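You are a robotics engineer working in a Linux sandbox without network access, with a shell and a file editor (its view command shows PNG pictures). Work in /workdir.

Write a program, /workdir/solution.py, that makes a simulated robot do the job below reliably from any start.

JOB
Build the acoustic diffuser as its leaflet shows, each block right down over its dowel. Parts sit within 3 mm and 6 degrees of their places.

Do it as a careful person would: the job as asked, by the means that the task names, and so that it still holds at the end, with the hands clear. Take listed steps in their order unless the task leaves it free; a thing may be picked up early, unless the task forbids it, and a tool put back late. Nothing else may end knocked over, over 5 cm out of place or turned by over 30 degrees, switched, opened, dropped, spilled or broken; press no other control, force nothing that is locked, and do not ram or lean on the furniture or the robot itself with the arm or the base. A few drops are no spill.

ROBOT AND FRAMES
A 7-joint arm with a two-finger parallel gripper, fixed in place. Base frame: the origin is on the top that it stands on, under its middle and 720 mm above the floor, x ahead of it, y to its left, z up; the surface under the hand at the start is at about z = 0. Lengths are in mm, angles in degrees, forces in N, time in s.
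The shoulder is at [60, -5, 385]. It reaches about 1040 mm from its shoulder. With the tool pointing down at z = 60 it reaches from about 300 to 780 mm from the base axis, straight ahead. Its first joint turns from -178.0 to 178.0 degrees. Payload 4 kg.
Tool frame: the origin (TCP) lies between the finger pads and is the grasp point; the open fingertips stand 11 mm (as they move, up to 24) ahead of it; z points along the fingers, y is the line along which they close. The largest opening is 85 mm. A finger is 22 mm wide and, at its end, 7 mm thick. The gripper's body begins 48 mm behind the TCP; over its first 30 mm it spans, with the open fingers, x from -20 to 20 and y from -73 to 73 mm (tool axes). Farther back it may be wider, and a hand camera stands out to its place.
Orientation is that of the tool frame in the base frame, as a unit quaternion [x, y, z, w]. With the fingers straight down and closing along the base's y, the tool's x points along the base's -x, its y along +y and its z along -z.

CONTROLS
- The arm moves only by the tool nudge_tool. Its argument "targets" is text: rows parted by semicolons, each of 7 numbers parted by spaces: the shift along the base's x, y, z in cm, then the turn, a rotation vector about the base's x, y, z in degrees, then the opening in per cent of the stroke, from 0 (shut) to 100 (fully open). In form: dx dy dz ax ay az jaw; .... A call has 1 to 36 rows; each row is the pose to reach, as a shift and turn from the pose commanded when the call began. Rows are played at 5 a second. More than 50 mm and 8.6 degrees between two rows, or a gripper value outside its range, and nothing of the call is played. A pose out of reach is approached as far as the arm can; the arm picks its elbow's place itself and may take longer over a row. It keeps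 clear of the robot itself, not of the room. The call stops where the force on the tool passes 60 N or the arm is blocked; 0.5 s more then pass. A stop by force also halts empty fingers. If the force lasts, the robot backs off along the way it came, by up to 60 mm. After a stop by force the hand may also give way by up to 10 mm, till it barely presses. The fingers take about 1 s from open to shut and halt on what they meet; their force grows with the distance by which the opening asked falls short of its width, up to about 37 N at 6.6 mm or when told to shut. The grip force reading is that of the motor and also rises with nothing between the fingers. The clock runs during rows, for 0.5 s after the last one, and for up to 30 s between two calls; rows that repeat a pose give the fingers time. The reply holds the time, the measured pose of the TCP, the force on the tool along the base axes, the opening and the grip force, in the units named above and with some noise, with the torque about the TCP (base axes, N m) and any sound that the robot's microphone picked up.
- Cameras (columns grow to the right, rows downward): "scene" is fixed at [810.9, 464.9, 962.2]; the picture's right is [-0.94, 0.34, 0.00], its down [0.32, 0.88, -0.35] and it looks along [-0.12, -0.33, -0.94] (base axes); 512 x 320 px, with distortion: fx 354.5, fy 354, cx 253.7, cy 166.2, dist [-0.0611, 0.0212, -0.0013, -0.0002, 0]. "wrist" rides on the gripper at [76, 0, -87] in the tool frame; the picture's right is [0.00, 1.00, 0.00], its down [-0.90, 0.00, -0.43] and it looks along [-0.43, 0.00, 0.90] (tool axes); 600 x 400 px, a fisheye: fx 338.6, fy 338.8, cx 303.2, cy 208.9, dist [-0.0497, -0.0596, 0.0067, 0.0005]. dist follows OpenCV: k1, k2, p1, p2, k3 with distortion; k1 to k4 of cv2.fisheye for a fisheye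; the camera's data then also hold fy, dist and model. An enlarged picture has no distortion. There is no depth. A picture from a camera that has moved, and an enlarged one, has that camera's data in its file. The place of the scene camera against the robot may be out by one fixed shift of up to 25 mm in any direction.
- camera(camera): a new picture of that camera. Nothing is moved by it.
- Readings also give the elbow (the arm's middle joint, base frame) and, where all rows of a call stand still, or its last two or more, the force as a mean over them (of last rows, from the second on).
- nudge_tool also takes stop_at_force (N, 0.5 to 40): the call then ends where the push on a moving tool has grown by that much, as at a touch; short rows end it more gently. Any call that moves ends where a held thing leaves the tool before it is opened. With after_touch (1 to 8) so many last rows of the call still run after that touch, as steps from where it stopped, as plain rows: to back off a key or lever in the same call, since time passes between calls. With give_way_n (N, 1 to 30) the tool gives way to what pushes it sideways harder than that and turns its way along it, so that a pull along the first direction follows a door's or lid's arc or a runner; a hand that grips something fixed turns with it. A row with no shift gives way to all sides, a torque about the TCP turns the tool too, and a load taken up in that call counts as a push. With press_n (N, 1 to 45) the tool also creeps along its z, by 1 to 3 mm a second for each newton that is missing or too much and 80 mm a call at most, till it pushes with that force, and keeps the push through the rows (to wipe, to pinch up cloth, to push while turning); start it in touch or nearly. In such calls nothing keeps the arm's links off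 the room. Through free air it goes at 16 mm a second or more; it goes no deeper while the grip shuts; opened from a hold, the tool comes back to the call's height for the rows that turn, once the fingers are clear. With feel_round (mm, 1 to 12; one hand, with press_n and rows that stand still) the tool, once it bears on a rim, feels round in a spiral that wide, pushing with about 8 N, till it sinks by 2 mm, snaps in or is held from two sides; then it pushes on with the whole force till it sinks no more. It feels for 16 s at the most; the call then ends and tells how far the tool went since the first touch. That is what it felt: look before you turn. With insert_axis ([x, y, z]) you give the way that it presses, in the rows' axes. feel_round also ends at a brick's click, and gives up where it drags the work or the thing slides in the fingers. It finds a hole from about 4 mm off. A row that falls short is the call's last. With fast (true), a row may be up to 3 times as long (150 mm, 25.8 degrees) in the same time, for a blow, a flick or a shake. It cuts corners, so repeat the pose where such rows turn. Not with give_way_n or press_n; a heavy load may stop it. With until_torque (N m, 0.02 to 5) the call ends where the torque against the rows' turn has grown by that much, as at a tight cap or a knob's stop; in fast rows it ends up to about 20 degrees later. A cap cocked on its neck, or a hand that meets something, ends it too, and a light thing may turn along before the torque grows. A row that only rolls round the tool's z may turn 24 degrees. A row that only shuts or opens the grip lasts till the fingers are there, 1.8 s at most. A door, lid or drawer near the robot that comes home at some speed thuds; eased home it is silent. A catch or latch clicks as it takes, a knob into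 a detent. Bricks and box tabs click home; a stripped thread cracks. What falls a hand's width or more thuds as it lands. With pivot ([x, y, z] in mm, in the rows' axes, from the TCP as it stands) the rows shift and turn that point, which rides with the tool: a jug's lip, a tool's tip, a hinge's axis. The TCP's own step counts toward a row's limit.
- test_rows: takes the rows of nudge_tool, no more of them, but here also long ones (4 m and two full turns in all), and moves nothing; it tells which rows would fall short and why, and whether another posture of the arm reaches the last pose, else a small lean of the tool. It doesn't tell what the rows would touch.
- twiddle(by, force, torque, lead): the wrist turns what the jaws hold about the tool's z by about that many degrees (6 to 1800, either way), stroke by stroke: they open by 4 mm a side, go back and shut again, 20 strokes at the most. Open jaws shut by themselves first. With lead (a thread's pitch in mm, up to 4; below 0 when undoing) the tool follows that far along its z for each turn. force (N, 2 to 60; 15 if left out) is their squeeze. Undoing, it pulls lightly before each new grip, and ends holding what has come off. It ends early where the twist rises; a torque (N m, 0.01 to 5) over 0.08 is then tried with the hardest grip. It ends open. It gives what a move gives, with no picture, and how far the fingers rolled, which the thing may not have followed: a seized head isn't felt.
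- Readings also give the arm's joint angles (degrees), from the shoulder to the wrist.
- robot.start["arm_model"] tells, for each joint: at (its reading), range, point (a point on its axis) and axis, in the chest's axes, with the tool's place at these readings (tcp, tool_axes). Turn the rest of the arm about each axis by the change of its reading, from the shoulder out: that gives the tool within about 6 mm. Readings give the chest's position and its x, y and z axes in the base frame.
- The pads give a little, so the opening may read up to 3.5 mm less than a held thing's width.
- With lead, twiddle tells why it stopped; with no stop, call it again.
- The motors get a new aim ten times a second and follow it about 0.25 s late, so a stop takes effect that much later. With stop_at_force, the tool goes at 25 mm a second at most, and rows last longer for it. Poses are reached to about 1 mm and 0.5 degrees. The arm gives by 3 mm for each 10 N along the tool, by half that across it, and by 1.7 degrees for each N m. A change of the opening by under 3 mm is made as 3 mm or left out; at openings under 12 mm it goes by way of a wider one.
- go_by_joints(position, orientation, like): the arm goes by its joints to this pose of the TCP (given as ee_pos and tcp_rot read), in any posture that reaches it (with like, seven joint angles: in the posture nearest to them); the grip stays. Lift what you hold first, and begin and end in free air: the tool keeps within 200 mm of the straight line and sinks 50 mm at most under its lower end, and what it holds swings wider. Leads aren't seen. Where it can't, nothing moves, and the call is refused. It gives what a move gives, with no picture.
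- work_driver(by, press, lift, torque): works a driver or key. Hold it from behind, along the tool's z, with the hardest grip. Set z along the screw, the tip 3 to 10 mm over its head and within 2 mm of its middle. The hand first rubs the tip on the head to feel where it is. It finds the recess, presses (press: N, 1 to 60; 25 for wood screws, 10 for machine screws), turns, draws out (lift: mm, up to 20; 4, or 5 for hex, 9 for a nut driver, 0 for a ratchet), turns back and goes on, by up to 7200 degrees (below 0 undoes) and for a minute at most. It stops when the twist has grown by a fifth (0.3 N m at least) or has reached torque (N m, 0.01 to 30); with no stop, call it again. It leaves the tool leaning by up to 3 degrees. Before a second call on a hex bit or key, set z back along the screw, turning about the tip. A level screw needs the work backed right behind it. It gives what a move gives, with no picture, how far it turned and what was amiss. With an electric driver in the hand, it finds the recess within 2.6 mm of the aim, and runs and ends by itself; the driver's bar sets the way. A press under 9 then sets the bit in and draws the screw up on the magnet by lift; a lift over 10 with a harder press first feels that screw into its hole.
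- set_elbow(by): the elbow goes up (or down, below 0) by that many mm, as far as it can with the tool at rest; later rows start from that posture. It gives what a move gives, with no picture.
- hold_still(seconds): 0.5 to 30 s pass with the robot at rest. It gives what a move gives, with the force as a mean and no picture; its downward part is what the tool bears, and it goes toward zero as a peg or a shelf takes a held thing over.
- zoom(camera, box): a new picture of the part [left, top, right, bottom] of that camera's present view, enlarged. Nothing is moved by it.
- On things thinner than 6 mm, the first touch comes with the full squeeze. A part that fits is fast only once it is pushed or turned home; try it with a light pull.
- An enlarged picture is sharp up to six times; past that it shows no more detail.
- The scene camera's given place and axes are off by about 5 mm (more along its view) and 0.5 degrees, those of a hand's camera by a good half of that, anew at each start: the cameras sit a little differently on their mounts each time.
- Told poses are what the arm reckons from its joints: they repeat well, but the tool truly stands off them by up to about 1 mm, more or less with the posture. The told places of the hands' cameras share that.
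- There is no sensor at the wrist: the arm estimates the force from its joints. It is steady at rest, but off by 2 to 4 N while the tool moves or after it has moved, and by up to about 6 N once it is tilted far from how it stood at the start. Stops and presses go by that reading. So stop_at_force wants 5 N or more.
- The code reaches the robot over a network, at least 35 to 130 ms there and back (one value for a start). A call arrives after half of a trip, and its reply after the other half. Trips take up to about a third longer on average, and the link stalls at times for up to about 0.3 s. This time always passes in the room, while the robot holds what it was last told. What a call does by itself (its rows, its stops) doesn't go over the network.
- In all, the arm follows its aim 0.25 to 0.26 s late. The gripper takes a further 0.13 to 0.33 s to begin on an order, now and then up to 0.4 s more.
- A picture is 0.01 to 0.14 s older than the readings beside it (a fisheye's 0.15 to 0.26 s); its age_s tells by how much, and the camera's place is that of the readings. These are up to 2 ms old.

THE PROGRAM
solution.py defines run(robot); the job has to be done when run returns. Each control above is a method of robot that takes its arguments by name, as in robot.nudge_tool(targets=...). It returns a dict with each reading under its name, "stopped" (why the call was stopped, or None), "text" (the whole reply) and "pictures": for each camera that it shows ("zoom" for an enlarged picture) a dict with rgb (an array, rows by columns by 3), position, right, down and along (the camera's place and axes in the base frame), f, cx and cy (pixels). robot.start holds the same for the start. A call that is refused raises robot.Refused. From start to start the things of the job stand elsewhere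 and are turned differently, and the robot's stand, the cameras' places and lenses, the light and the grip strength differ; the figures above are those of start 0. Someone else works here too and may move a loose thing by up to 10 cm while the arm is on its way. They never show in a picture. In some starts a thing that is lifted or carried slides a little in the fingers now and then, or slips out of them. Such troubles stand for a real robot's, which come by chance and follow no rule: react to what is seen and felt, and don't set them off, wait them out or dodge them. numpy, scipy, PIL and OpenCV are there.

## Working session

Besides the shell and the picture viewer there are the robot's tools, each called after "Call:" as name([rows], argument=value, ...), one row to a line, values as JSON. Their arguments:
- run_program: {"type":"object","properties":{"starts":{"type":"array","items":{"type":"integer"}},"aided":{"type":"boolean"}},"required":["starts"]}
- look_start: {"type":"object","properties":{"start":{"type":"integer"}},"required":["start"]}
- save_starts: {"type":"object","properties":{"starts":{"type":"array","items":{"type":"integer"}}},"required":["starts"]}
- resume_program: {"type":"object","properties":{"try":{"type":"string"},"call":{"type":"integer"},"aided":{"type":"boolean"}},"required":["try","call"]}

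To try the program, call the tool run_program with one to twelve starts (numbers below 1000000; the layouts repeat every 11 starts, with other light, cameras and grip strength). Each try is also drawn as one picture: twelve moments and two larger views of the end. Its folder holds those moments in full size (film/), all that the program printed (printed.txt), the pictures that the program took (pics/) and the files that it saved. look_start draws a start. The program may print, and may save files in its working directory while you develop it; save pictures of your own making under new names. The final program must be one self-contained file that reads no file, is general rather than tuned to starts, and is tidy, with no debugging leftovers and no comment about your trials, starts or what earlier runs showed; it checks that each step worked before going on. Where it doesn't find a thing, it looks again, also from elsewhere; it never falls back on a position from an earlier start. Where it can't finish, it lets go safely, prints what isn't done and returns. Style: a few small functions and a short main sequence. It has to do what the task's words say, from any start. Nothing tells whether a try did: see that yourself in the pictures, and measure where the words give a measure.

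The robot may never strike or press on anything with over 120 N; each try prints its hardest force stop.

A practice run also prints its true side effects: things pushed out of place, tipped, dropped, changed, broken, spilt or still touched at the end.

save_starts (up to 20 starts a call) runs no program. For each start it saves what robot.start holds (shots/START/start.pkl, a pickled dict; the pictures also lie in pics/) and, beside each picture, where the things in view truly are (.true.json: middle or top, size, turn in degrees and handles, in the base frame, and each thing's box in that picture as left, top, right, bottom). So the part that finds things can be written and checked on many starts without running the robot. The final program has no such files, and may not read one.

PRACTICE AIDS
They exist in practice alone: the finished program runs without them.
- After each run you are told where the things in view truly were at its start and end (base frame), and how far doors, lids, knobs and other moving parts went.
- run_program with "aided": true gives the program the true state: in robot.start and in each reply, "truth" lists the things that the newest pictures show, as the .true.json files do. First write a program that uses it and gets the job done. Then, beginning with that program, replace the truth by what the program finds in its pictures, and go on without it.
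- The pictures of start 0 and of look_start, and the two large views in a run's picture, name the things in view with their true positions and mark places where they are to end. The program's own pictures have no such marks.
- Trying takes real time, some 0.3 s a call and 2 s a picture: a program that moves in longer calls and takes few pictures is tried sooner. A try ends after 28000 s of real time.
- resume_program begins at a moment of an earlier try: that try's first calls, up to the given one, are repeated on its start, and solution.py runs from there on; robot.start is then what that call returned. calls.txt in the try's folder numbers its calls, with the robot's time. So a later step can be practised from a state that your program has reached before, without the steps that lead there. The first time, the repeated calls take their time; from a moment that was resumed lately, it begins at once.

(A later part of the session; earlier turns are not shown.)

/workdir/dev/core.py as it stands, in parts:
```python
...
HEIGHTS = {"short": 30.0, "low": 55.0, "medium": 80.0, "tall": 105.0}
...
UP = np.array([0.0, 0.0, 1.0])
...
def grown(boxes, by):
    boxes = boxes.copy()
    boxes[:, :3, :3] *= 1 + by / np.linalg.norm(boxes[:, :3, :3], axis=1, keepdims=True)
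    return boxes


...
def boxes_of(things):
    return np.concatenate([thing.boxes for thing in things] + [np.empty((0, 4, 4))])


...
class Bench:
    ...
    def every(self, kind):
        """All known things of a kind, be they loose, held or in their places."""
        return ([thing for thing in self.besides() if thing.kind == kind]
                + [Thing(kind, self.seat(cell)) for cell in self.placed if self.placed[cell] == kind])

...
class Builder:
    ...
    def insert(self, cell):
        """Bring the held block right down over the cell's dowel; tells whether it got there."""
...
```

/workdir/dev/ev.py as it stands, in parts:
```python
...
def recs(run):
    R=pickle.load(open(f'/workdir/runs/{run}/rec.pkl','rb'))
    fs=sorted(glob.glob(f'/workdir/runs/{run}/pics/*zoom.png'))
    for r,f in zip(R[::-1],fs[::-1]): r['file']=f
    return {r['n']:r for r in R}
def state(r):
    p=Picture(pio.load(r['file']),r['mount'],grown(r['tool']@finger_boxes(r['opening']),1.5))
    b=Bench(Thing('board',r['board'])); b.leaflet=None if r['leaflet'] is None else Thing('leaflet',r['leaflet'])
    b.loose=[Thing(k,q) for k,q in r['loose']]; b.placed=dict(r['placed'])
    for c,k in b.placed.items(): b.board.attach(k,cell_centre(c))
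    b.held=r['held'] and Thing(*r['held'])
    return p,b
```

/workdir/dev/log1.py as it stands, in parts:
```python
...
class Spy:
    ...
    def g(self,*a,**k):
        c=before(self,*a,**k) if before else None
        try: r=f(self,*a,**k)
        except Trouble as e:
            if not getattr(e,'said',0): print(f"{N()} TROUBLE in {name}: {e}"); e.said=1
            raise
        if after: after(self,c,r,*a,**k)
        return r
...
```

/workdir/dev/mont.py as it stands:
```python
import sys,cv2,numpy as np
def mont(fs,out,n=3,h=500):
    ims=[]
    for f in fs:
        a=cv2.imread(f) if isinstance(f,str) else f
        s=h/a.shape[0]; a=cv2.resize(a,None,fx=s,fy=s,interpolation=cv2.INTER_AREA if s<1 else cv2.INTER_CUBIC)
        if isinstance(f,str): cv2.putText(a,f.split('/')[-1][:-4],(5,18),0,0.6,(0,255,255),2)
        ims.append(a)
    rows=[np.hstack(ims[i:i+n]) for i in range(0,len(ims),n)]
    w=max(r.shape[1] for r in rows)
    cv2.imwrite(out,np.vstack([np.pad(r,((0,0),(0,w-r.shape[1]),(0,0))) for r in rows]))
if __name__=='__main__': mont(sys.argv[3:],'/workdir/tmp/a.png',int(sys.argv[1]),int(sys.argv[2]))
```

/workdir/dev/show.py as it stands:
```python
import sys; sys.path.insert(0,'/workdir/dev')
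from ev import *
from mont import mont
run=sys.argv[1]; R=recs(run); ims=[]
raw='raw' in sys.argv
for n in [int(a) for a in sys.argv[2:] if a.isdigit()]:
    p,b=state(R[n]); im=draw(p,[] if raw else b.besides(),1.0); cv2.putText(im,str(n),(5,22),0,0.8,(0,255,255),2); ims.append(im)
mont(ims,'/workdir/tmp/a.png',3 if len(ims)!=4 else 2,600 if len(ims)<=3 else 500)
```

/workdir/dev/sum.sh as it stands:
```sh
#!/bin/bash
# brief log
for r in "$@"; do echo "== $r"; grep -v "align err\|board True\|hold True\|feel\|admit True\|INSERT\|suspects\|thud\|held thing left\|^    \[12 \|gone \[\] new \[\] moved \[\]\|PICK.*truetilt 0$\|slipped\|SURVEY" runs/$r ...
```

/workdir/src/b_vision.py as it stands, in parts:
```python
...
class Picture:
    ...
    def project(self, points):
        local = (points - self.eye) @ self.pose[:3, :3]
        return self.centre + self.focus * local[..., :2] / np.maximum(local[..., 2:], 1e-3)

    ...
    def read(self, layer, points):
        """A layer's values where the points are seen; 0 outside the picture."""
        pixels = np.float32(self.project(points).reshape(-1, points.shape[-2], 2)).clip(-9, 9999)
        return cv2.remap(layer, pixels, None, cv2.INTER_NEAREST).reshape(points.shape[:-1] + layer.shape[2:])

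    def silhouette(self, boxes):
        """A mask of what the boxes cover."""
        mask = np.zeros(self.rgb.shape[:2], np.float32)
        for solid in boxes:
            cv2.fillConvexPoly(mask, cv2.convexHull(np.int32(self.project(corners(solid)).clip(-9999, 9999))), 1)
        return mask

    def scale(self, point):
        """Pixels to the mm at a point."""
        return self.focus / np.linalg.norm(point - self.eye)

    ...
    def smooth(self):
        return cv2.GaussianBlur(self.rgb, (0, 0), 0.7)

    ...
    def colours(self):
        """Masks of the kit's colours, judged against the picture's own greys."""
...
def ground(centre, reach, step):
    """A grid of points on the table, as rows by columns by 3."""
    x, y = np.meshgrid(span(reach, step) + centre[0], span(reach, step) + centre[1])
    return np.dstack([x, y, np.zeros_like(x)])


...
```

```bash
cd /workdir && dev/sum.sh 016_start24 016_start26
```

```text
== 016_start24
    [22 40s] gone [] new ['medium(463.2,216.9,39.8/-2 tilt 0)'] moved [] doubted []
  ..placed x1
[49 87s] *** DROP short [718.34 159.71 203.14] [-20.98  -0.75   0.  ] 26 26
    TRUE tilted short  [842.0, 53.0, 19.0] -177.0 90
[66 118s] UNTWIST [17.5, 34.7, 56.1, 119.1, 92.5, -73.6, -46.7]
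    -> [-5.9, 16.4, -12.4, 81.3, 4.4, 67.7, -3.5]
    [70 135s] fallen m 0.43 short(729.1,165.8,9.1/47 tilt 89) err [ 43.05 -76.24 -25.9 ] truetilt 0
    [76 155s] fallen m 0.33 short(783.3,257.7,27.5/41 tilt 58) err [97.33 15.66 -7.53] truetilt 0
    [79 176s] approach True miss [-0.44  0.18 -0.38 -0.21  0.14 -0.07] stance [21.73 48.  ] roll -0 J [-26.0, 36.7, -67.7, 130.4, 122.9, 39.6, -111.7]
[81 177s] UNTWIST [-26.0, 36.7, -67.7, 130.3, 122.9, 39.6, -111.6]
    -> [13.2, 18.0, -11.9, 79.1, 4.6, 68.1, -3.4]
    [85 188s] fallen m 0.37 short(743.1,295.4,17.5/-130 tilt 41) err [ 57.07  53.4  -17.47] truetilt 0
[101 231s] MAKE_WAY ['short(876.9,-4.0,14.4/-34 tilt 1)']
[109 252s] SET_DOWN
[116 268s] LEFT medium(644.6,353.7,40.0/31 tilt 0)
[128 297s] UNTWIST [-2.6, 26.5, 25.3, 118.1, 99.1, -55.4, -49.5]
    -> [-6.0, 16.5, -12.7, 81.2, 4.8, 67.7, -3.7]
    [132 312s] fallen m 0.38 short(728.4,174.2,6.2/49 tilt 2) err [ 42.39 -67.76 -28.81] truetilt 0
    [137 334s] approach True miss [-0.57 -0.02  0.08 -0.22 -0.37  0.1 ] stance [78.75 48.  ] roll 76 J [-19.7, 56.3, -5.7, 53.6, 136.4, -79.2, -73.0]
    [138 334s] fallen m 0.40 short(773.8,261.0,25.5/-19 tilt 49) err [87.81 18.98 -9.53] truetilt 0
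[139 342s] UNTWIST [-19.7, 56.3, -5.7, 53.7, 136.3, -79.1, -73.0]
    -> [10.0, 40.4, 20.8, 42.6, -15.4, 84.0, 6.6]
    [147 372s] fallen m 0.43 short(743.1,294.0,19.0/-23 tilt 43) err [ 57.06  52.05 -16.04] truetilt 0
  ..placed x1
    [199 476s] approach True miss [ 0.12 -0.33  0.18  0.06 -0.15  0.16] stance [75.58 33.  ] roll 70 J [16.4, 55.0, 59.9, 67.9, 104.1, -94.4, -65.1]
    [200 476s] fallen m 0.47 short(727.3,173.5,6.1/49 tilt 1) err [ 41.33 -68.54 -28.89] truetilt 0
[201 485s] UNTWIST [16.4, 55.0, 59.9, 68.0, 104.1, -94.3, -65.1]
    -> [13.0, 34.1, 15.5, 53.6, -9.9, 78.6, 5.4]
    [209 511s] fallen m 0.41 short(727.4,303.9,8.6/-163 tilt 70) err [-39.56  27.88 -26.35] truetilt 0
    [214 529s] approach True miss [-0.44  0.36 -0.23 -0.2  -0.15  0.15] stance [64.32 48.  ] roll 75 J [-18.3, 63.8, 39.0, 43.5, 100.0, -97.1, -70.7]
    [215 529s] fallen m 0.79 short(842.4,53.9,18.7/20 tilt 90) err [ 0.42  0.93 -0.33] truetilt 90
    [215 529s] ends short(842.4,53.9,18.7/20 tilt 90) depth/facing/scale [0.02 0.41 1.93] faith 0.41  err [ 0.42  0.93 -0.33] truetilt 90
    [215 529s] ends short(842.4,53.9,18.7/20 tilt 90) depth/facing/scale [0.81 0.39 2.04] faith 0.80  err [ 0.42  0.93 -0.33] truetilt 90
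[215 529s] MAKE_WAY ['short(842.4,53.9,18.7/20 tilt 90)']
[215 529s] PICK short(842.4,53.9,18.7/3 tilt 90) lean 15 roll -1 grip [ -4.94 -18.44  15.  ] blean 90 err [ 0.42  0.93 -0.33] truetilt 90
[216 541s] UNTWIST [-18.3, 63.8, 39.0, 43.6, 100.0, -97.1, -70.7]
    -> [-4.5, 45.7, 23.9, 32.6, -19.1, 88.8, 6.2]
[226 571s] SET_DOWN
    [229 578s] board False [-0.  0.  0. -0. -0.  0.] m [1.   0.14]
[233 586s] LEFT short(843.8,-20.2,19.0/29 tilt 90)
[233 586s] MAKE_WAY ['short(843.8,-20.2,19.0/29 tilt 90)']
[233 586s] PICK short(843.8,-20.2,19.0/-142 tilt 90) lean 60 roll -61 grip [10.47  0.   36.14] blean -30 err [-2.2  -0.18  0.  ] truetilt 90
    TRUE tilted short  [846.0, -20.0, 19.0] -152.0 90
    [237 597s] ends short(845.7,-19.6,18.5/110 tilt 90) depth/facing/scale [-0.02  0.25  1.99] faith 1.05  err [-0.3   0.37 -0.51] truetilt 90
[241 604s] SET_DOWN
    [244 614s] board False [-0.  0.  0. -0. -0.  0.] m [0. 0.]
[248 621s] LEFT short(542.0,147.3,15.0/47 tilt 0)
  ..placed x1
[275 662s] *** DROP low [589.78 405.37 206.2 ] [-8.27  3.45  0.  ] 3 20
    TRUE tilted low di [606.0, 353.0, 19.0] -137.0 90
    [283 674s] gone [] new [] moved ['medium(658.5,331.5,39.3/67 tilt 0) by 27'] doubted []
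    [293 695s] fallen m 0.82 low(605.0,353.0,18.7/-21 tilt 90) err [-1.03 -0.03 -0.31] truetilt 90
    [293 695s] ends low(605.0,353.0,18.7/-21 tilt 90) depth/facing/scale [-0.04  0.32  2.51] faith 0.32  err [-1.03 -0.03 -0.31] truetilt 90
    [293 695s] ends low(605.0,353.0,18.7/-21 tilt 90) depth/facing/scale [0.23 0.41 2.11] faith 0.37  err [-1.03 -0.03 -0.31] truetilt 90
[303 721s] *** DROP low [721.71 -29.8  203.24] [  2.72 -12.18   0.  ] 1 10
    TRUE tilted low di [644.0, -58.0, 19.0] 108.0 90
    [321 761s] fallen m 0.79 low(643.7,-57.6,18.7/-72 tilt 90) err [-0.33  0.35 -0.31] truetilt 90
    [321 761s] ends low(643.7,-57.6,18.7/-72 tilt 90) depth/facing/scale [-0.    0.27  1.99] faith 0.27  err [-0.33  0.35 -0.31] truetilt 90
    [325 779s] gone ['low(500.1,363.6,27.8/-44 tilt 0)'] new ['low(451.2,329.4,27.3/-38 tilt 0)'] moved [] doubted ['low(500.1,363.6,27.8/-44 tilt 0)']
[325 779s] TROUBLE in pick: things no longer stand as planned
    [327 784s] ends low(605.2,352.8,18.8/58 tilt 90) depth/facing/scale [0.23 0.27 1.2 ] faith 0.38  err [-0.84 -0.18 -0.18] truetilt 90
    [329 786s] ends low(605.5,352.5,19.1/51 tilt 90) depth/facing/scale [0.44 0.34 1.46] faith 0.72  err [-0.48 -0.55  0.06] truetilt 90
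  ..placed x1
[345 812s] MAKE_WAY ['low(605.5,352.5,19.1/51 tilt 90)', 'low(643.7,-57.6,18.7/-72 tilt 90)']
[345 812s] PICK low(605.5,352.5,19.1/51 tilt 90) lean 15 roll -81 grip [-22.16   0.     6.06] blean 105 err [-0.48 -0.55  0.06] truetilt 90
[353 828s] SET_DOWN
    [356 836s] board False [ 0. -0.  0. -0. -0. -0.] m [0. 0.]
[360 844s] LEFT low(521.7,386.4,19.0/100 tilt 90)
[360 844s] MAKE_WAY ['low(643.7,-57.6,18.7/-72 tilt 90)', 'low(521.7,386.4,19.0/100 tilt 90)']
[360 844s] PICK low(643.7,-57.6,18.7/177 tilt 90) lean 0 roll 23 grip [22.94  0.   27.5 ] blean -90 err [-0.33  0.35 -0.31] truetilt 90
    TRUE tilted low di [522.0, 386.0, 19.0] 10.0 90
    [364 853s] ends low(642.6,-58.4,18.4/-29 tilt 90) depth/facing/scale [0.   0.28 1.87] faith 0.01 FLIP err [-1.38 -0.43 -0.56] truetilt 90
    [364 853s] gone [] new [] moved ['low(642.6,-58.4,18.4/-29 tilt 90) by 55'] doubted []
[364 853s] TROUBLE in pick: things no longer stand as planned
[364 853s] MAKE_WAY ['low(642.6,-58.4,18.4/-29 tilt 90)', 'low(521.7,386.4,19.0/100 tilt 90)']
[364 853s] PICK low(642.6,-58.4,18.4/151 tilt 90) lean -0 roll 24 grip [-22.94   0.    27.5 ] blean 90 err [-1.38 -0.43 -0.56] truetilt 90
    [368 860s] ends low(642.5,-58.7,18.6/176 tilt 90) depth/facing/scale [0.02 0.28 1.87] faith 0.29  err [-1.52 -0.7  -0.44] truetilt 90
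[372 867s] SET_DOWN
    [375 874s] board False [ 0. -0.  0. -0. -0. -0.] m [0. 0.]
[379 882s] LEFT low(451.3,329.5,19.0/130 tilt 90)
[379 882s] MAKE_WAY ['low(521.6,386.6,18.7/-40 tilt 90)', 'low(451.3,329.5,19.0/130 tilt 90)']
[379 882s] PICK low(521.6,386.6,18.7/-40 tilt 90) lean -30 roll 59 grip [-19.87   0.    38.97] blean 60 err [-0.37  0.6  -0.28] truetilt 90
    TRUE tilted low di [451.0, 329.0, 19.0] -140.0 90
    [381 889s] ends low(521.3,385.5,18.1/-76 tilt 90) depth/facing/scale [-0.01  0.47  1.56] faith 1.20  err [-0.72 -0.48 -0.92] truetilt 90
    [381 889s] ends low(450.3,328.1,18.1/-149 tilt 90) depth/facing/scale [0.8  0.32 1.3 ] faith 0.02 FLIP err [-0.66 -0.9  -0.88] truetilt 90
    [381 889s] gone [] new [] moved ['low(450.3,328.1,18.1/-149 tilt 90) by 55'] doubted []
    [383 891s] ends low(521.3,385.7,18.7/-175 tilt 90) depth/facing/scale [-0.04  0.66  2.06] faith 1.66  err [-0.74 -0.33 -0.32] truetilt 90
    [383 891s] ends low(450.4,328.2,18.6/-149 tilt 90) depth/facing/scale [1.01 0.38 1.55] faith 0.40  err [-0.64 -0.85 -0.39] truetilt 90
[387 898s] SET_DOWN
    [390 905s] board False [ 0.  0.  0. -0. -0.  0.] m [0.92 0.06]
[394 913s] LEFT low(592.2,443.4,27.5/40 tilt 0)
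  ..placed x1
[414 945s] MAKE_WAY ['low(449.6,328.3,18.1/-161 tilt 90)']
[414 945s] PICK low(449.6,328.3,18.1/-161 tilt 90) lean -30 roll -88 grip [-28.53   0.    43.97] blean 60 err [-1.44 -0.68 -0.86] truetilt 90
    [416 953s] ends low(450.1,329.6,18.7/26 tilt 90) depth/facing/scale [0.01 0.49 1.5 ] faith 0.89  err [-0.92  0.55 -0.29] truetilt 90
    [418 954s] ends low(450.2,329.6,20.0/23 tilt 90) depth/facing/scale [-0.01  0.66  1.94] faith 1.55  err [-0.81  0.59  0.96] truetilt 90
[422 961s] SET_DOWN
[429 977s] LEFT low(592.2,443.4,27.5/10 tilt 0)
[439 992s] *** DROP low [606.74 428.02 209.04] [-2.9  11.19  0.  ] 2 9
    TRUE tilted low di [456.0, 371.0, 19.0] -172.0 90
    [457 1032s] fallen m 0.76 low(455.2,371.8,18.7/-92 tilt 90) err [-0.77  0.78 -0.28] truetilt 90
    [457 1032s] ends low(455.2,371.8,18.7/-92 tilt 90) depth/facing/scale [-0.02  0.3   1.9 ] faith 0.30 FLIP err [-0.77  0.78 -0.28] truetilt 90
    [457 1032s] ends low(455.2,371.8,18.7/-92 tilt 90) depth/facing/scale [0.58 0.42 2.28] faith 0.72  err [-0.77  0.78 -0.28] truetilt 90
    [457 1032s] ends low(455.2,371.8,18.7/-92 tilt 90) depth/facing/scale [0.09 0.28 1.91] faith 0.44  err [-0.77  0.78 -0.28] truetilt 90
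[457 1032s] MAKE_WAY ['low(455.2,371.8,18.7/-92 tilt 90)']
[457 1032s] PICK low(455.2,371.8,18.7/60 tilt 90) lean -30 roll -45 grip [-19.87   0.    38.97] blean 60 err [-0.77  0.78 -0.28] truetilt 90
    [459 1049s] ends low(455.2,371.8,19.4/30 tilt 90) depth/facing/scale [0.02 0.48 1.57] faith 0.92  err [-0.81  0.81  0.45] truetilt 90
    [461 1050s] ends low(455.1,371.3,19.5/128 tilt 90) depth/facing/scale [-0.03  0.65  2.04] faith 1.58  err [-0.88  0.29  0.49] truetilt 90
[465 1058s] SET_DOWN
    [468 1066s] board False [ 0.  0.  0.  0.  0. -0.] m [0.98 0.06]
[472 1074s] LEFT low(592.2,443.4,27.5/40 tilt 0)
    [473 1078s] approach True miss [-0.42  0.77 -0.05  0.03 -0.2  -0.06] stance [39.8 15. ] roll 0 J [64.7, 64.4, 59.0, 68.7, 117.8, -61.6, -145.3]
[481 1089s] UNTWIST [64.8, 61.6, 60.2, 67.3, 120.2, -64.7, -146.7]
REFUSED go_by_joints it found no way there; nothing moved {'position': [587.7070690185269, 439.8781916654216, 450.2], 'like': [np.float64(39.81340687241817), 30, 0, 70, 0, 70, 0], 'orientation': [0.93
    -> [54.9, 51.2, 64.9, 32.3, 126.9, -96.4, -164.5]
    [483 1094s] approach True miss [-0.62  0.09 -0.26  0.17 -0.11 -0.01] stance [49.03 14.38] roll 25 J [38.5, 70.1, 55.4, 49.6, 116.3, -70.7, -126.8]
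  ..placed x1
[498 1112s] UNTWIST [38.5, 69.5, 55.7, 49.7, 116.4, -70.9, -126.7]
    -> [28.8, 46.6, 19.8, 30.4, -16.0, 89.3, 4.8]
  ..placed x6
END cpu 251
== 016_start26
  ..placed x4
    [88 144s] ends low(669.2,352.7,27.1/64 tilt 0) depth/facing/scale [0.06 0.86 1.79] faith 1.86  err [-0.79 -1.29 -0.93] truetilt 0
  ..placed x2
[135 217s] *** DROP medium [553.9  240.82 233.7 ] [-3.74  7.63  0.  ] 3 14
    TRUE tilted medium [480.0, 307.0, 19.0] -105.0 90
    [143 229s] gone ['medium(468.4,174.2,40.7/-32 tilt 0)'] new [] moved [] doubted ['medium(468.4,174.2,40.7/-32 tilt 0)']
    [153 252s] fallen m 0.99 medium(479.1,306.3,19.9/54 tilt 90) err [-0.86 -0.69  0.91] truetilt 90
    [153 252s] ends medium(479.1,306.3,19.9/54 tilt 90) depth/facing/scale [0.29 0.43 2.  ] faith 0.25 FLIP err [-0.86 -0.69  0.91] truetilt 90
    [153 252s] ends medium(479.1,306.3,19.9/54 tilt 90) depth/facing/scale [-0.05  0.29  1.92] faith 0.54  err [-0.86 -0.69  0.91] truetilt 90
    [159 278s] fallen m 0.96 medium(443.1,141.9,40.8/49 tilt 0) err [-0.88 -0.09  0.84] truetilt 0
[169 307s] *** DROP medium [501.97 108.07 246.2 ] [-3.18 -4.82  0.  ] 9 13
    TRUE tilted medium [487.0, 160.0, 19.0] 170.0 90
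    [187 347s] fallen m 0.94 medium(487.0,160.1,19.8/-2 tilt 90) err [0.02 0.13 0.8 ] truetilt 90
    [187 347s] ends medium(487.0,160.1,19.8/-2 tilt 90) depth/facing/scale [-0.09  0.42  2.39] faith 0.42  err [0.02 0.13 0.8 ] truetilt 90
  ..placed x1
[208 391s] MAKE_WAY ['medium(477.8,306.9,18.2/143 tilt 89)', 'medium(487.0,160.1,19.8/-2 tilt 90)']
[208 391s] PICK medium(477.8,306.9,18.2/-37 tilt 89) lean -1 roll -50 grip [22.94  0.   40.  ] blean -90 err [-2.2  -0.08 -0.78] truetilt 90
    [210 398s] ends medium(486.6,160.0,19.0/-16 tilt 90) depth/facing/scale [0.59 0.4  1.44] faith 0.82  err [-0.43 -0.02  0.05] truetilt 90
    [212 400s] ends medium(487.0,159.3,18.6/-9 tilt 90) depth/facing/scale [0.93 0.51 1.53] faith 1.34  err [ 0.03 -0.72 -0.44] truetilt 90
[216 406s] SET_DOWN
[223 419s] LEFT medium(602.4,326.2,19.0/-32 tilt 90)
[223 419s] MAKE_WAY ['medium(487.0,159.3,18.6/-9 tilt 90)', 'medium(602.4,326.2,19.0/-32 tilt 90)']
[223 419s] PICK medium(487.0,159.3,18.6/171 tilt 90) lean -15 roll 57 grip [22.16  0.    6.06] blean -105 err [ 0.03 -0.72 -0.44] truetilt 90
    TRUE tilted medium [603.0, 327.0, 19.0] -59.0 90
    [225 426s] ends medium(486.3,159.2,19.1/123 tilt 90) depth/facing/scale [0.47 0.42 1.55] faith 1.42  err [-0.67 -0.81  0.12] truetilt 90
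    [227 427s] ends medium(486.9,159.0,19.3/101 tilt 90) depth/facing/scale [0.86 0.57 1.75] faith 1.57  err [-0.1  -0.97  0.33] truetilt 90
[231 434s] SET_DOWN
    [234 442s] board False [ 0. -0.  0. -0. -0. -0.] m [0. 0.]
[238 450s] LEFT medium(510.7,373.1,19.0/-114 tilt 90)
[238 450s] MAKE_WAY ['medium(602.3,327.0,19.7/-119 tilt 90)', 'medium(510.7,373.1,19.0/-114 tilt 90)']
[238 450s] PICK medium(602.3,327.0,19.7/-119 tilt 90) lean 45 roll 0 grip [23.29  0.   63.29] blean -45 err [-0.73  0.05  0.68] truetilt 90
    TRUE tilted medium [512.0, 373.0, 19.0] 40.0 90
[246 466s] SET_DOWN
    [249 474s] board False [ 0. -0.  0. -0. -0. -0.] m [0. 0.]
[253 481s] LEFT medium(445.0,314.8,40.0/-21 tilt 0)
  ..placed x1
[273 514s] MAKE_WAY ['medium(511.5,372.0,20.0/-96 tilt 89)']
[273 514s] PICK medium(511.5,372.0,20.0/84 tilt 89) lean -29 roll 89 grip [-19.87   0.    51.47] blean 60 err [-0.51 -0.98  0.99] truetilt 90
    [275 524s] ends medium(511.3,371.1,18.9/4 tilt 90) depth/facing/scale [-0.06  0.45  1.56] faith 1.45  err [-0.69 -1.9  -0.1 ] truetilt 90
    [277 526s] ends medium(512.1,371.4,19.0/-130 tilt 90) depth/facing/scale [-0.06  0.64  2.04] faith 1.64  err [ 0.11 -1.6   0.02] truetilt 90
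[281 533s] SET_DOWN
[288 550s] LEFT medium(510.7,373.1,40.0/10 tilt 0)
  ..placed x3
    [376 703s] fallen m 0.84 tall(680.6,7.2,52.7/-9 tilt 0) err [-0.4  -0.77 -0.3 ] truetilt 0
  ..placed x1
END cpu 131
```

```bash
cd /workdir && grep suspects runs/016_start14/log.txt | head -12; grep suspects runs/016_start22/log.txt | head -8;  grep suspects runs/016_start24/log.txt | head -8; python3 - <<'EOF'
import sys; sys.path.insert(0,'/workdir/dev')
from ev import *
print([n for n in recs('016_start14') if 40<n<100]); print([n for n in recs('016_start22') if 56<n<100])
EOF
python3 dev/show.py 016_start14 47 49 51 71 73 75 raw
```

```text
    [51 83s] suspects short 400 [[672.0, 130.0, 38.0], [644.0, 98.0, 30.0], [640.0, 206.0, 54.0], [732.0, -126.0, 142.0]]
    [57 97s] suspects short 40 [[668.0, 130.0, 30.0]]
    [63 121s] suspects short 40 [[640.0, 98.0, 30.0]]
    [69 145s] suspects short 40 [[636.0, 206.0, 30.0]]
    [77 170s] suspects short 400 [[672.0, 126.0, 30.0], [620.0, 130.0, 30.0], [644.0, 118.0, 134.0], [636.0, 218.0, 30.0]]
    [83 185s] suspects short 40 [[616.0, 126.0, 30.0]]
    [94 220s] suspects short 400 [[672.0, 126.0, 30.0], [640.0, 98.0, 30.0], [620.0, 130.0, 30.0], [636.0, 214.0, 38.0]]
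    [118 262s] suspects short 400 [[644.0, 98.0, 30.0], [652.0, 158.0, 46.0], [824.0, -50.0, 142.0], [712.0, -146.0, 142.0]]
    [124 276s] suspects short 40 [[640.0, 98.0, 30.0]]
    [130 301s] suspects short 40 [[648.0, 154.0, 30.0]]
    [139 335s] suspects short 40 [[824.0, -54.0, 118.0]]
    [147 358s] suspects short 400 [[644.0, 98.0, 30.0], [648.0, 158.0, 30.0], [620.0, 126.0, 30.0]]
    [71 126s] suspects short 400 [[736.0, 205.0, 46.0], [732.0, 317.0, 62.0]]
    [77 139s] suspects short 40 [[744.0, 205.0, 30.0]]
    [86 174s] suspects short 40 [[736.0, 325.0, 46.0], [736.0, 285.0, 70.0]]
    [94 204s] suspects short 400 [[744.0, 205.0, 30.0], [716.0, 233.0, 30.0], [744.0, 257.0, 30.0], [740.0, 325.0, 30.0]]
    [103 227s] suspects short 40 [[716.0, 233.0, 30.0]]
    [109 254s] suspects short 40 [[748.0, 261.0, 30.0]]
    [120 294s] suspects short 400 [[748.0, 265.0, 30.0], [748.0, 197.0, 30.0], [716.0, 233.0, 30.0], [740.0, 329.0, 30.0]]
    [126 311s] suspects short 400 [[736.0, 205.0, 54.0], [728.0, 321.0, 62.0]]
    [61 108s] suspects short 400 [[715.0, 179.0, 30.0], [767.0, 243.0, 38.0], [739.0, 271.0, 38.0], [835.0, 59.0, 46.0]]
    [70 135s] suspects short 40 [[715.0, 183.0, 30.0]]
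    [76 155s] suspects short 40 [[767.0, 247.0, 30.0]]
    [85 188s] suspects short 40 [[735.0, 275.0, 30.0]]
    [93 212s] suspects short 400 [[719.0, 183.0, 30.0], [767.0, 247.0, 30.0], [739.0, 275.0, 30.0], [839.0, 55.0, 30.0]]
    [101 231s] suspects short 400 [[719.0, 183.0, 30.0], [739.0, 275.0, 30.0], [767.0, 247.0, 30.0], [747.0, 219.0, 30.0]]
    [123 284s] suspects short 400 [[715.0, 179.0, 30.0], [763.0, 239.0, 54.0], [739.0, 271.0, 38.0], [835.0, 59.0, 46.0]]
    [132 312s] suspects short 40 [[715.0, 183.0, 30.0]]
[47, 49, 51, 53, 55, 57, 59, 61, 63, 65, 67, 69, 71, 73, 75, 77, 79, 81, 83, 85, 87, 89, 94, 96, 98]
[67, 69, 71, 73, 75, 77, 79, 81, 86, 88, 90, 92, 94, 96, 98]
```

View /workdir/tmp/a.png

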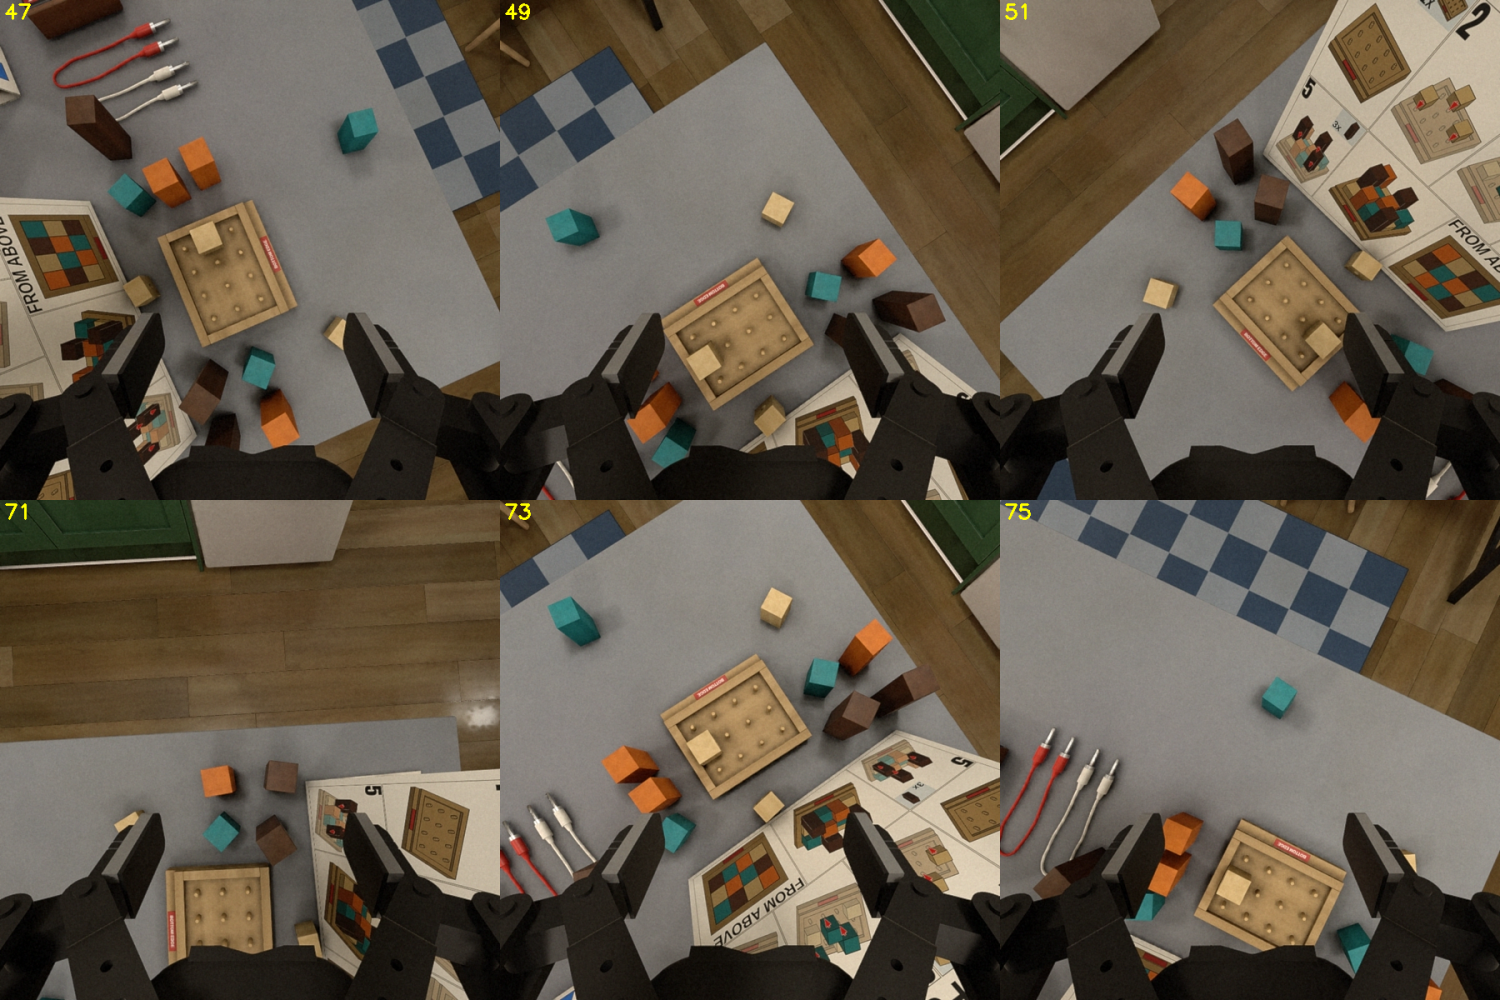

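```bash
cd /workdir && cat > tmp/t15.py <<'EOF'
import sys; sys.path.insert(0,'dev')
from ev import *
def gf(pictures, kind, known, centre, reach, top=150):
    grid = np.stack([ground(centre, reach, 4.0) + z * UP for z in range(30, top, 8)])
    total, views = 0, 0.7
    for picture in pictures:
        size = picture.scale(centre)
        clear = 1 - picture.silhouette(np.concatenate([picture.hand, grown(known, 3)]))
        lit = picture.smooth.sum(2) * picture.colours[kind] * clear
        disc = cv2.getStructuringElement(cv2.MORPH_ELLIPSE, (int(9 * size) * 2 + 1,) * 2)
        faces = cv2.GaussianBlur(cv2.erode(lit, disc), (0, 0), HEIGHTS[kind] / 5 * size)
        total = total + picture.read(faces - cv2.GaussianBlur(faces, (0, 0), HEIGHTS[kind] * size), grid)
        views = views + picture.read(clear, grid)
    merit = total / views * np.exp(-np.sum((grid - centre)[..., :2] ** 2, axis=-1) / reach ** 2)
    peaks = (merit == ndimage.maximum_filter(merit, (15, 11, 11))) & (merit > 0.1 * merit.max())
    o=np.argsort(-merit[peaks]); return grid[peaks][o], merit[peaks][o]
for run,kind,c,sets in (('016_start14','short',(521,71,19),[(47,49,51),(47,49,51,71,73,75,77)]),('016_start22','short',(565,74,15),[(67,69,71),(67,69,71,88,90,92,94)]),('016_start24','short',(842,53,19),[(57,59,61)]),('013_start15','short',(599,64,41),[(110,112,114),(110,112,114,118,120)]),('013_start19','short',(714,140,45),[(41,43,45),(41,43,45,47,49,51,53)])):
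    R=recs(run)
    for ns in sets:
        P=[state(R[n])[0] for n in ns]; b=state(R[ns[-1]])[1]
        ce=R[ns[-1]].get('mishap',b.board.middle)
        for extra in ([],[b.board]):
            G,M=gf(P,kind,boxes_of(b.every(kind)+b.every('leaflet')+extra),ce,400)
            d=np.linalg.norm(G-(np.array(c)+19*UP),axis=1); print(run,len(ns),'masked' if extra else 'open  ','rank',d.argmin(),'d %.0f'%d.min(),'m %.0f'%M[d.argmin()],[(int(m),int(g[2])) for m,g in zip(M[:6],G)])
EOF
python3 tmp/t15.py
```

```text
016_start14 3 open   rank 1 d 126 m 125 [(129, 38), (125, 30), (81, 30), (51, 142), (49, 134), (46, 142)]
016_start14 3 masked rank 11 d 14 m 5 [(51, 142), (49, 134), (46, 142), (45, 142), (39, 142), (33, 142)]
016_start14 7 open   rank 14 d 89 m 34 [(148, 30), (119, 30), (116, 134), (90, 38), (43, 46), (43, 30)]
016_start14 7 masked rank 2 d 32 m 42 [(43, 46), (43, 30), (42, 70), (42, 110), (41, 142), (41, 30)]
016_start22 3 open   rank 0 d 216 m 191 [(191, 46), (63, 38), (57, 142), (56, 142), (50, 142), (37, 142)]
016_start22 3 masked rank 3 d 260 m 37 [(57, 142), (56, 142), (50, 142), (37, 142), (36, 142), (36, 142)]
016_start22 7 open   rank 19 d 195 m 22 [(182, 30), (172, 30), (159, 30), (72, 30), (43, 62), (41, 62)]
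016_start22 7 masked rank 11 d 257 m 28 [(43, 62), (41, 62), (39, 38), (38, 142), (38, 142), (37, 142)]
016_start24 3 open   rank 3 d 12 m 57 [(154, 30), (139, 38), (132, 38), (56, 46), (54, 142), (48, 126)]
016_start24 3 masked rank 0 d 12 m 57 [(57, 46), (54, 142), (48, 126), (43, 142), (41, 118), (41, 134)]
013_start15 3 open   rank 0 d 10 m 229 [(229, 70), (153, 30), (131, 46), (131, 38), (126, 30), (118, 30)]
013_start15 3 masked rank 2 d 213 m 51 [(54, 134), (51, 142), (51, 142), (35, 142), (35, 142), (32, 142)]
013_start15 5 open   rank 0 d 6 m 236 [(235, 54), (166, 30), (140, 30), (137, 30), (134, 126), (128, 30)]
013_start15 5 masked rank 35 d 187 m 10 [(42, 110), (41, 118), (39, 142), (34, 30), (34, 142), (32, 142)]
013_start19 3 open   rank 0 d 10 m 219 [(218, 54), (120, 30), (114, 38), (111, 30), (99, 46), (93, 46)]
013_start19 3 masked rank 1 d 200 m 43 [(45, 142), (43, 134), (42, 142), (40, 142), (33, 142), (30, 134)]
013_start19 7 open   rank 0 d 5 m 236 [(235, 62), (126, 38), (123, 142), (114, 30), (113, 30), (105, 30)]
013_start19 7 masked rank 47 d 162 m 9 [(35, 118), (34, 142), (34, 142), (33, 30), (31, 30), (30, 134)]
```

```bash
cd /workdir && cat > tmp/t16.py <<'EOF'
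import sys; sys.path.insert(0,'dev')
from ev import *
from mont import mont
ims=[]
for run,kind,c,ns in (('016_start14','short',(521,71,19),(47,49,51)),('016_start22','short',(565,74,15),(67,69,71))):
    R=recs(run)
    row=[[],[]]
    for n in ns:
        p,b=state(R[n])
        clear=1-p.silhouette(np.concatenate([p.hand,grown(boxes_of(b.every(kind)+b.every('leaflet')+[b.board]),3)]))
        im=np.uint8(p.rgb[...,::-1]).copy(); u=p.project(np.array([c],float))[0].astype(int); cv2.circle(im,tuple(map(int,u)),40,(0,255,0),1)
        m=np.uint8(np.dstack([100*(1-clear),255*p.colours[kind],120*p.colours['grey']])); cv2.circle(m,tuple(map(int,u)),40,(255,255,255),1)
        row[0].append(im); row[1].append(m)
    ims+=row[0]+row[1]
mont(ims,'/workdir/tmp/a.png',6,330)
EOF
python3 tmp/t16.py
```

```text
(no output)
```

View /workdir/tmp/a.png

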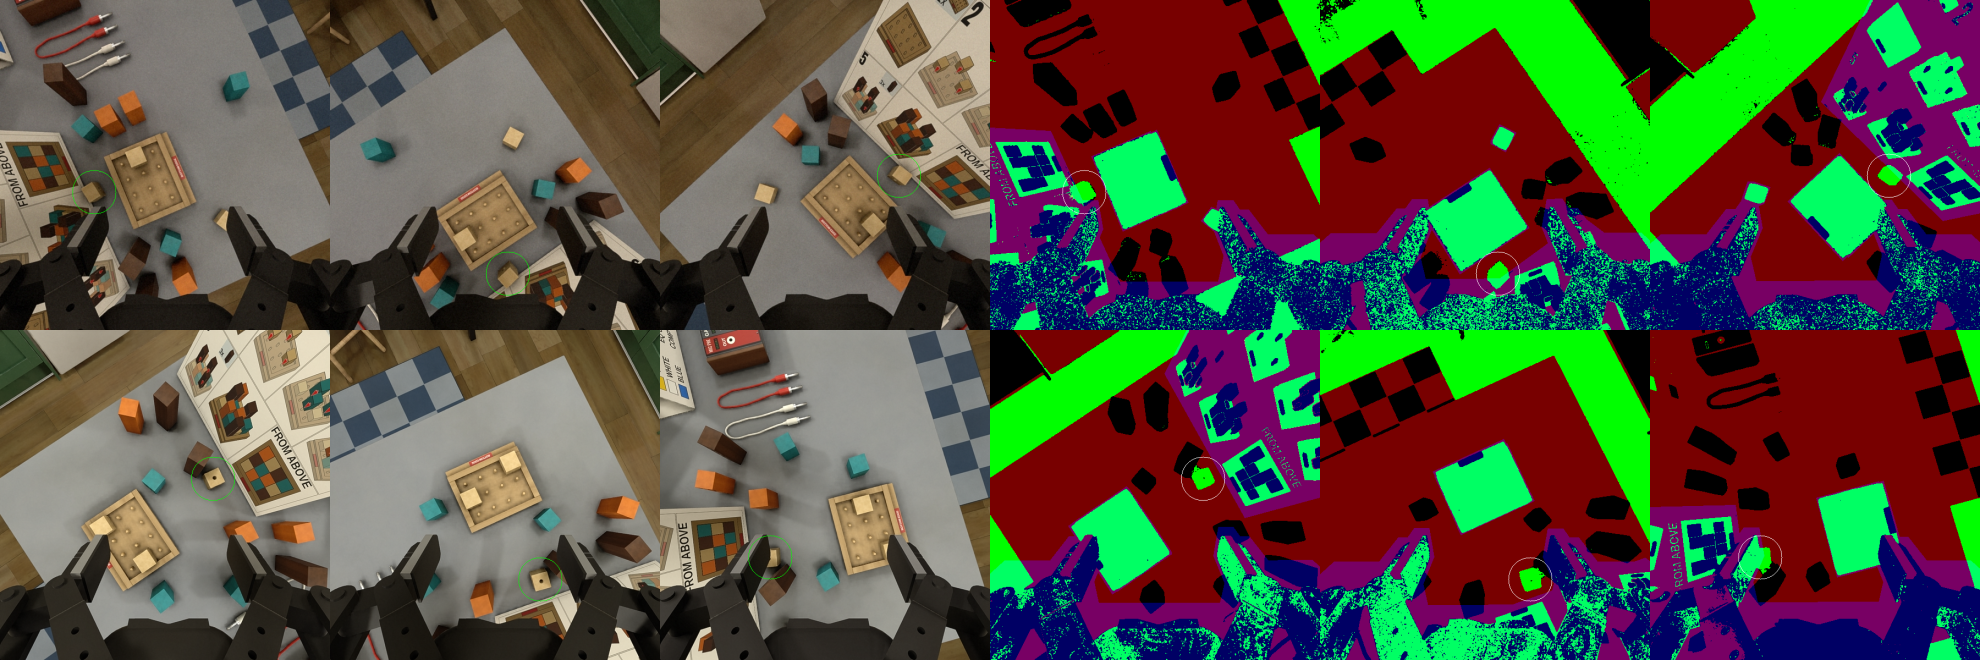

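```bash
cd /workdir && python3 - <<'EOF'
s=open('tmp/t15.py').read()
s=s.replace("size = picture.scale(centre)","size = picture.scale(centre*(1,1,0))")
s=s.replace("faces = cv2.GaussianBlur(cv2.erode(lit, disc)","faces = cv2.GaussianBlur(cv2.erode(cv2.morphologyEx(lit,cv2.MORPH_CLOSE,np.ones((int(10*size)|1,)*2)), disc)")
open('tmp/t15.py','w').write(s)
EOF
python3 tmp/t15.py
```

```text
016_start14 3 open   rank 5 d 11 m 101 [(156, 30), (150, 54), (117, 30), (102, 94), (101, 134), (101, 38)]
016_start14 3 masked rank 1 d 11 m 106 [(106, 134), (105, 38), (45, 142), (45, 134), (43, 142), (43, 142)]
016_start14 7 open   rank 4 d 90 m 125 [(166, 30), (166, 30), (160, 142), (127, 30), (125, 38), (116, 30)]
016_start14 7 masked rank 0 d 105 m 163 [(163, 142), (36, 30), (36, 30), (35, 30), (35, 30), (32, 30)]
016_start22 3 open   rank 0 d 41 m 218 [(217, 70), (182, 62), (181, 30), (155, 38), (134, 70), (60, 134)]
016_start22 3 masked rank 0 d 41 m 218 [(217, 70), (60, 134), (50, 142), (46, 142), (41, 142), (36, 142)]
016_start22 7 open   rank 0 d 5 m 230 [(230, 30), (190, 30), (174, 30), (169, 38), (157, 134), (142, 142)]
016_start22 7 masked rank 0 d 5 m 230 [(230, 30), (157, 134), (142, 142), (39, 142), (38, 142), (36, 30)]
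016_start24 3 open   rank 0 d 18 m 273 [(272, 54), (163, 30), (147, 38), (117, 62), (116, 30), (58, 118)]
016_start24 3 masked rank 0 d 18 m 273 [(272, 54), (58, 118), (58, 118), (48, 142), (44, 142), (43, 102)]
013_start15 3 open   rank 0 d 10 m 202 [(201, 70), (194, 54), (161, 46), (153, 38), (55, 142), (50, 134)]
013_start15 3 masked rank 2 d 213 m 49 [(55, 142), (50, 134), (48, 142), (39, 142), (36, 142), (34, 142)]
013_start15 5 open   rank 1 d 10 m 198 [(203, 30), (198, 70), (173, 30), (163, 30), (148, 142), (144, 142)]
013_start15 5 masked rank 27 d 179 m 10 [(41, 142), (41, 126), (38, 134), (38, 142), (34, 142), (33, 30)]
013_start19 3 open   rank 0 d 10 m 197 [(196, 54), (177, 38), (156, 46), (147, 38), (111, 46), (45, 142)]
013_start19 3 masked rank 2 d 200 m 44 [(45, 142), (44, 134), (43, 134), (40, 142), (35, 142), (32, 134)]
013_start19 7 open   rank 0 d 5 m 213 [(212, 62), (174, 30), (153, 30), (144, 30), (113, 30), (102, 30)]
013_start19 7 masked rank 45 d 162 m 10 [(34, 118), (33, 142), (33, 142), (32, 142), (30, 30), (29, 30)]
```

```bash
cd /workdir && cat > tmp/t15.py <<'EOF'
import sys; sys.path.insert(0,'dev')
from ev import *
def gf(pictures, kind, known, board, centre, reach, top=150):
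    grid = np.stack([ground(centre, reach, 4.0) + z * UP for z in range(30, top, 8)])
    total, views = 0, 0.7
    for picture in pictures:
        size = picture.scale(centre*(1,1,0))
        clear = 1 - picture.silhouette(np.concatenate([picture.hand, grown(known, 3)]))
        lit = picture.smooth.sum(2) * picture.colours[kind] * clear
        if V&1:
            filled=cv2.morphologyEx(lit,cv2.MORPH_CLOSE,np.ones((int(10*size)|1,)*2))
            lit=np.where(picture.silhouette(board)>0,lit*(0.7 if kind=='short' else 1),filled)
        else:
            lit=lit*(1-0.3*picture.silhouette(board)*(kind=='short'))
        disc = cv2.getStructuringElement(cv2.MORPH_ELLIPSE, (int(9 * size) * 2 + 1,) * 2)
        faces = cv2.GaussianBlur(cv2.erode(lit, disc), (0, 0), HEIGHTS[kind] / 5 * size)
        total = total + picture.read(faces - cv2.GaussianBlur(faces, (0, 0), HEIGHTS[kind] * size), grid)
        views = views + picture.read(clear, grid)
    merit = total / views * np.exp(-np.sum(((grid - centre*(1,1,0))/(reach,reach,(3 if V&2 else 100)*HEIGHTS[kind]+60)) ** 2, axis=-1))
    peaks = (merit == ndimage.maximum_filter(merit, (15, 11, 11))) & (merit > 0.1 * merit.max())
    o=np.argsort(-merit[peaks]); return grid[peaks][o], merit[peaks][o]
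for run,kind,c,sets in (('016_start14','short',(521,71,19),[(47,49,51),(47,49,51,71,73,75,77)]),('016_start22','short',(565,74,15),[(67,69,71),(67,69,71,88,90,92,94)]),('016_start24','short',(842,53,19),[(57,59,61)]),('013_start15','short',(599,64,41),[(110,112,114),(110,112,114,118,120)]),('013_start19','short',(714,140,45),[(41,43,45),(41,43,45,47,49,51,53)])):
    R=recs(run)
    for ns in sets:
        P=[state(R[n])[0] for n in ns]; b=state(R[ns[-1]])[1]
        ce=R[ns[-1]].get('mishap',b.board.middle)
        for V in (2,3):
            G,M=gf(P,kind,boxes_of(b.every(kind)+b.every('leaflet')),grown(b.board.boxes,3),ce,400)
            d=np.linalg.norm(G-(np.array(c)+19*UP),axis=1); print(run,len(ns),V,'rank',d.argmin(),'d %.0f'%d.min(),'m %.0f'%M[d.argmin()],[(int(m),int(g[2])) for m,g in zip(M[:6],G)])
EOF
python3 tmp/t15.py
```

```text
016_start14 3 2 rank 0 d 10 m 96 [(96, 30), (77, 30), (74, 30), (64, 30), (54, 30), (54, 30)]
016_start14 3 3 rank 0 d 10 m 99 [(99, 30), (77, 30), (74, 30), (64, 30), (54, 30), (54, 30)]
016_start14 7 2 rank 0 d 10 m 123 [(123, 30), (81, 30), (76, 30), (66, 30), (64, 30), (61, 30)]
016_start14 7 3 rank 0 d 10 m 127 [(126, 30), (81, 30), (76, 30), (66, 30), (64, 30), (61, 30)]
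016_start22 3 2 rank 4 d 17 m 82 [(99, 30), (91, 30), (90, 30), (87, 30), (82, 38), (75, 30)]
016_start22 3 3 rank 0 d 5 m 207 [(206, 30), (99, 30), (91, 30), (90, 30), (87, 30), (75, 30)]
016_start22 7 2 rank 4 d 16 m 86 [(97, 30), (97, 30), (89, 30), (87, 30), (86, 30), (85, 30)]
016_start22 7 3 rank 0 d 5 m 221 [(221, 30), (97, 30), (97, 30), (89, 30), (87, 30), (85, 30)]
016_start24 3 2 rank 0 d 8 m 253 [(252, 30), (84, 30), (78, 30), (70, 30), (68, 30), (67, 30)]
016_start24 3 3 rank 0 d 8 m 259 [(258, 30), (84, 30), (78, 30), (70, 30), (68, 30), (67, 30)]
013_start15 3 2 rank 0 d 31 m 152 [(151, 30), (103, 30), (86, 30), (85, 30), (79, 30), (78, 30)]
013_start15 3 3 rank 0 d 31 m 152 [(151, 30), (103, 30), (86, 30), (85, 30), (79, 30), (78, 30)]
013_start15 5 2 rank 0 d 22 m 149 [(148, 38), (112, 30), (94, 30), (92, 30), (86, 30), (81, 30)]
013_start15 5 3 rank 0 d 22 m 149 [(148, 38), (112, 30), (94, 30), (92, 30), (86, 30), (81, 30)]
013_start19 3 2 rank 0 d 34 m 144 [(143, 30), (80, 30), (77, 30), (73, 30), (64, 30), (62, 30)]
013_start19 3 3 rank 0 d 34 m 144 [(143, 30), (80, 30), (77, 30), (73, 30), (64, 30), (62, 30)]
013_start19 7 2 rank 0 d 5 m 139 [(138, 62), (82, 30), (78, 30), (77, 30), (71, 30), (63, 38)]
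013_start19 7 3 rank 0 d 5 m 139 [(138, 62), (82, 30), (78, 30), (77, 30), (71, 30), (63, 38)]
```

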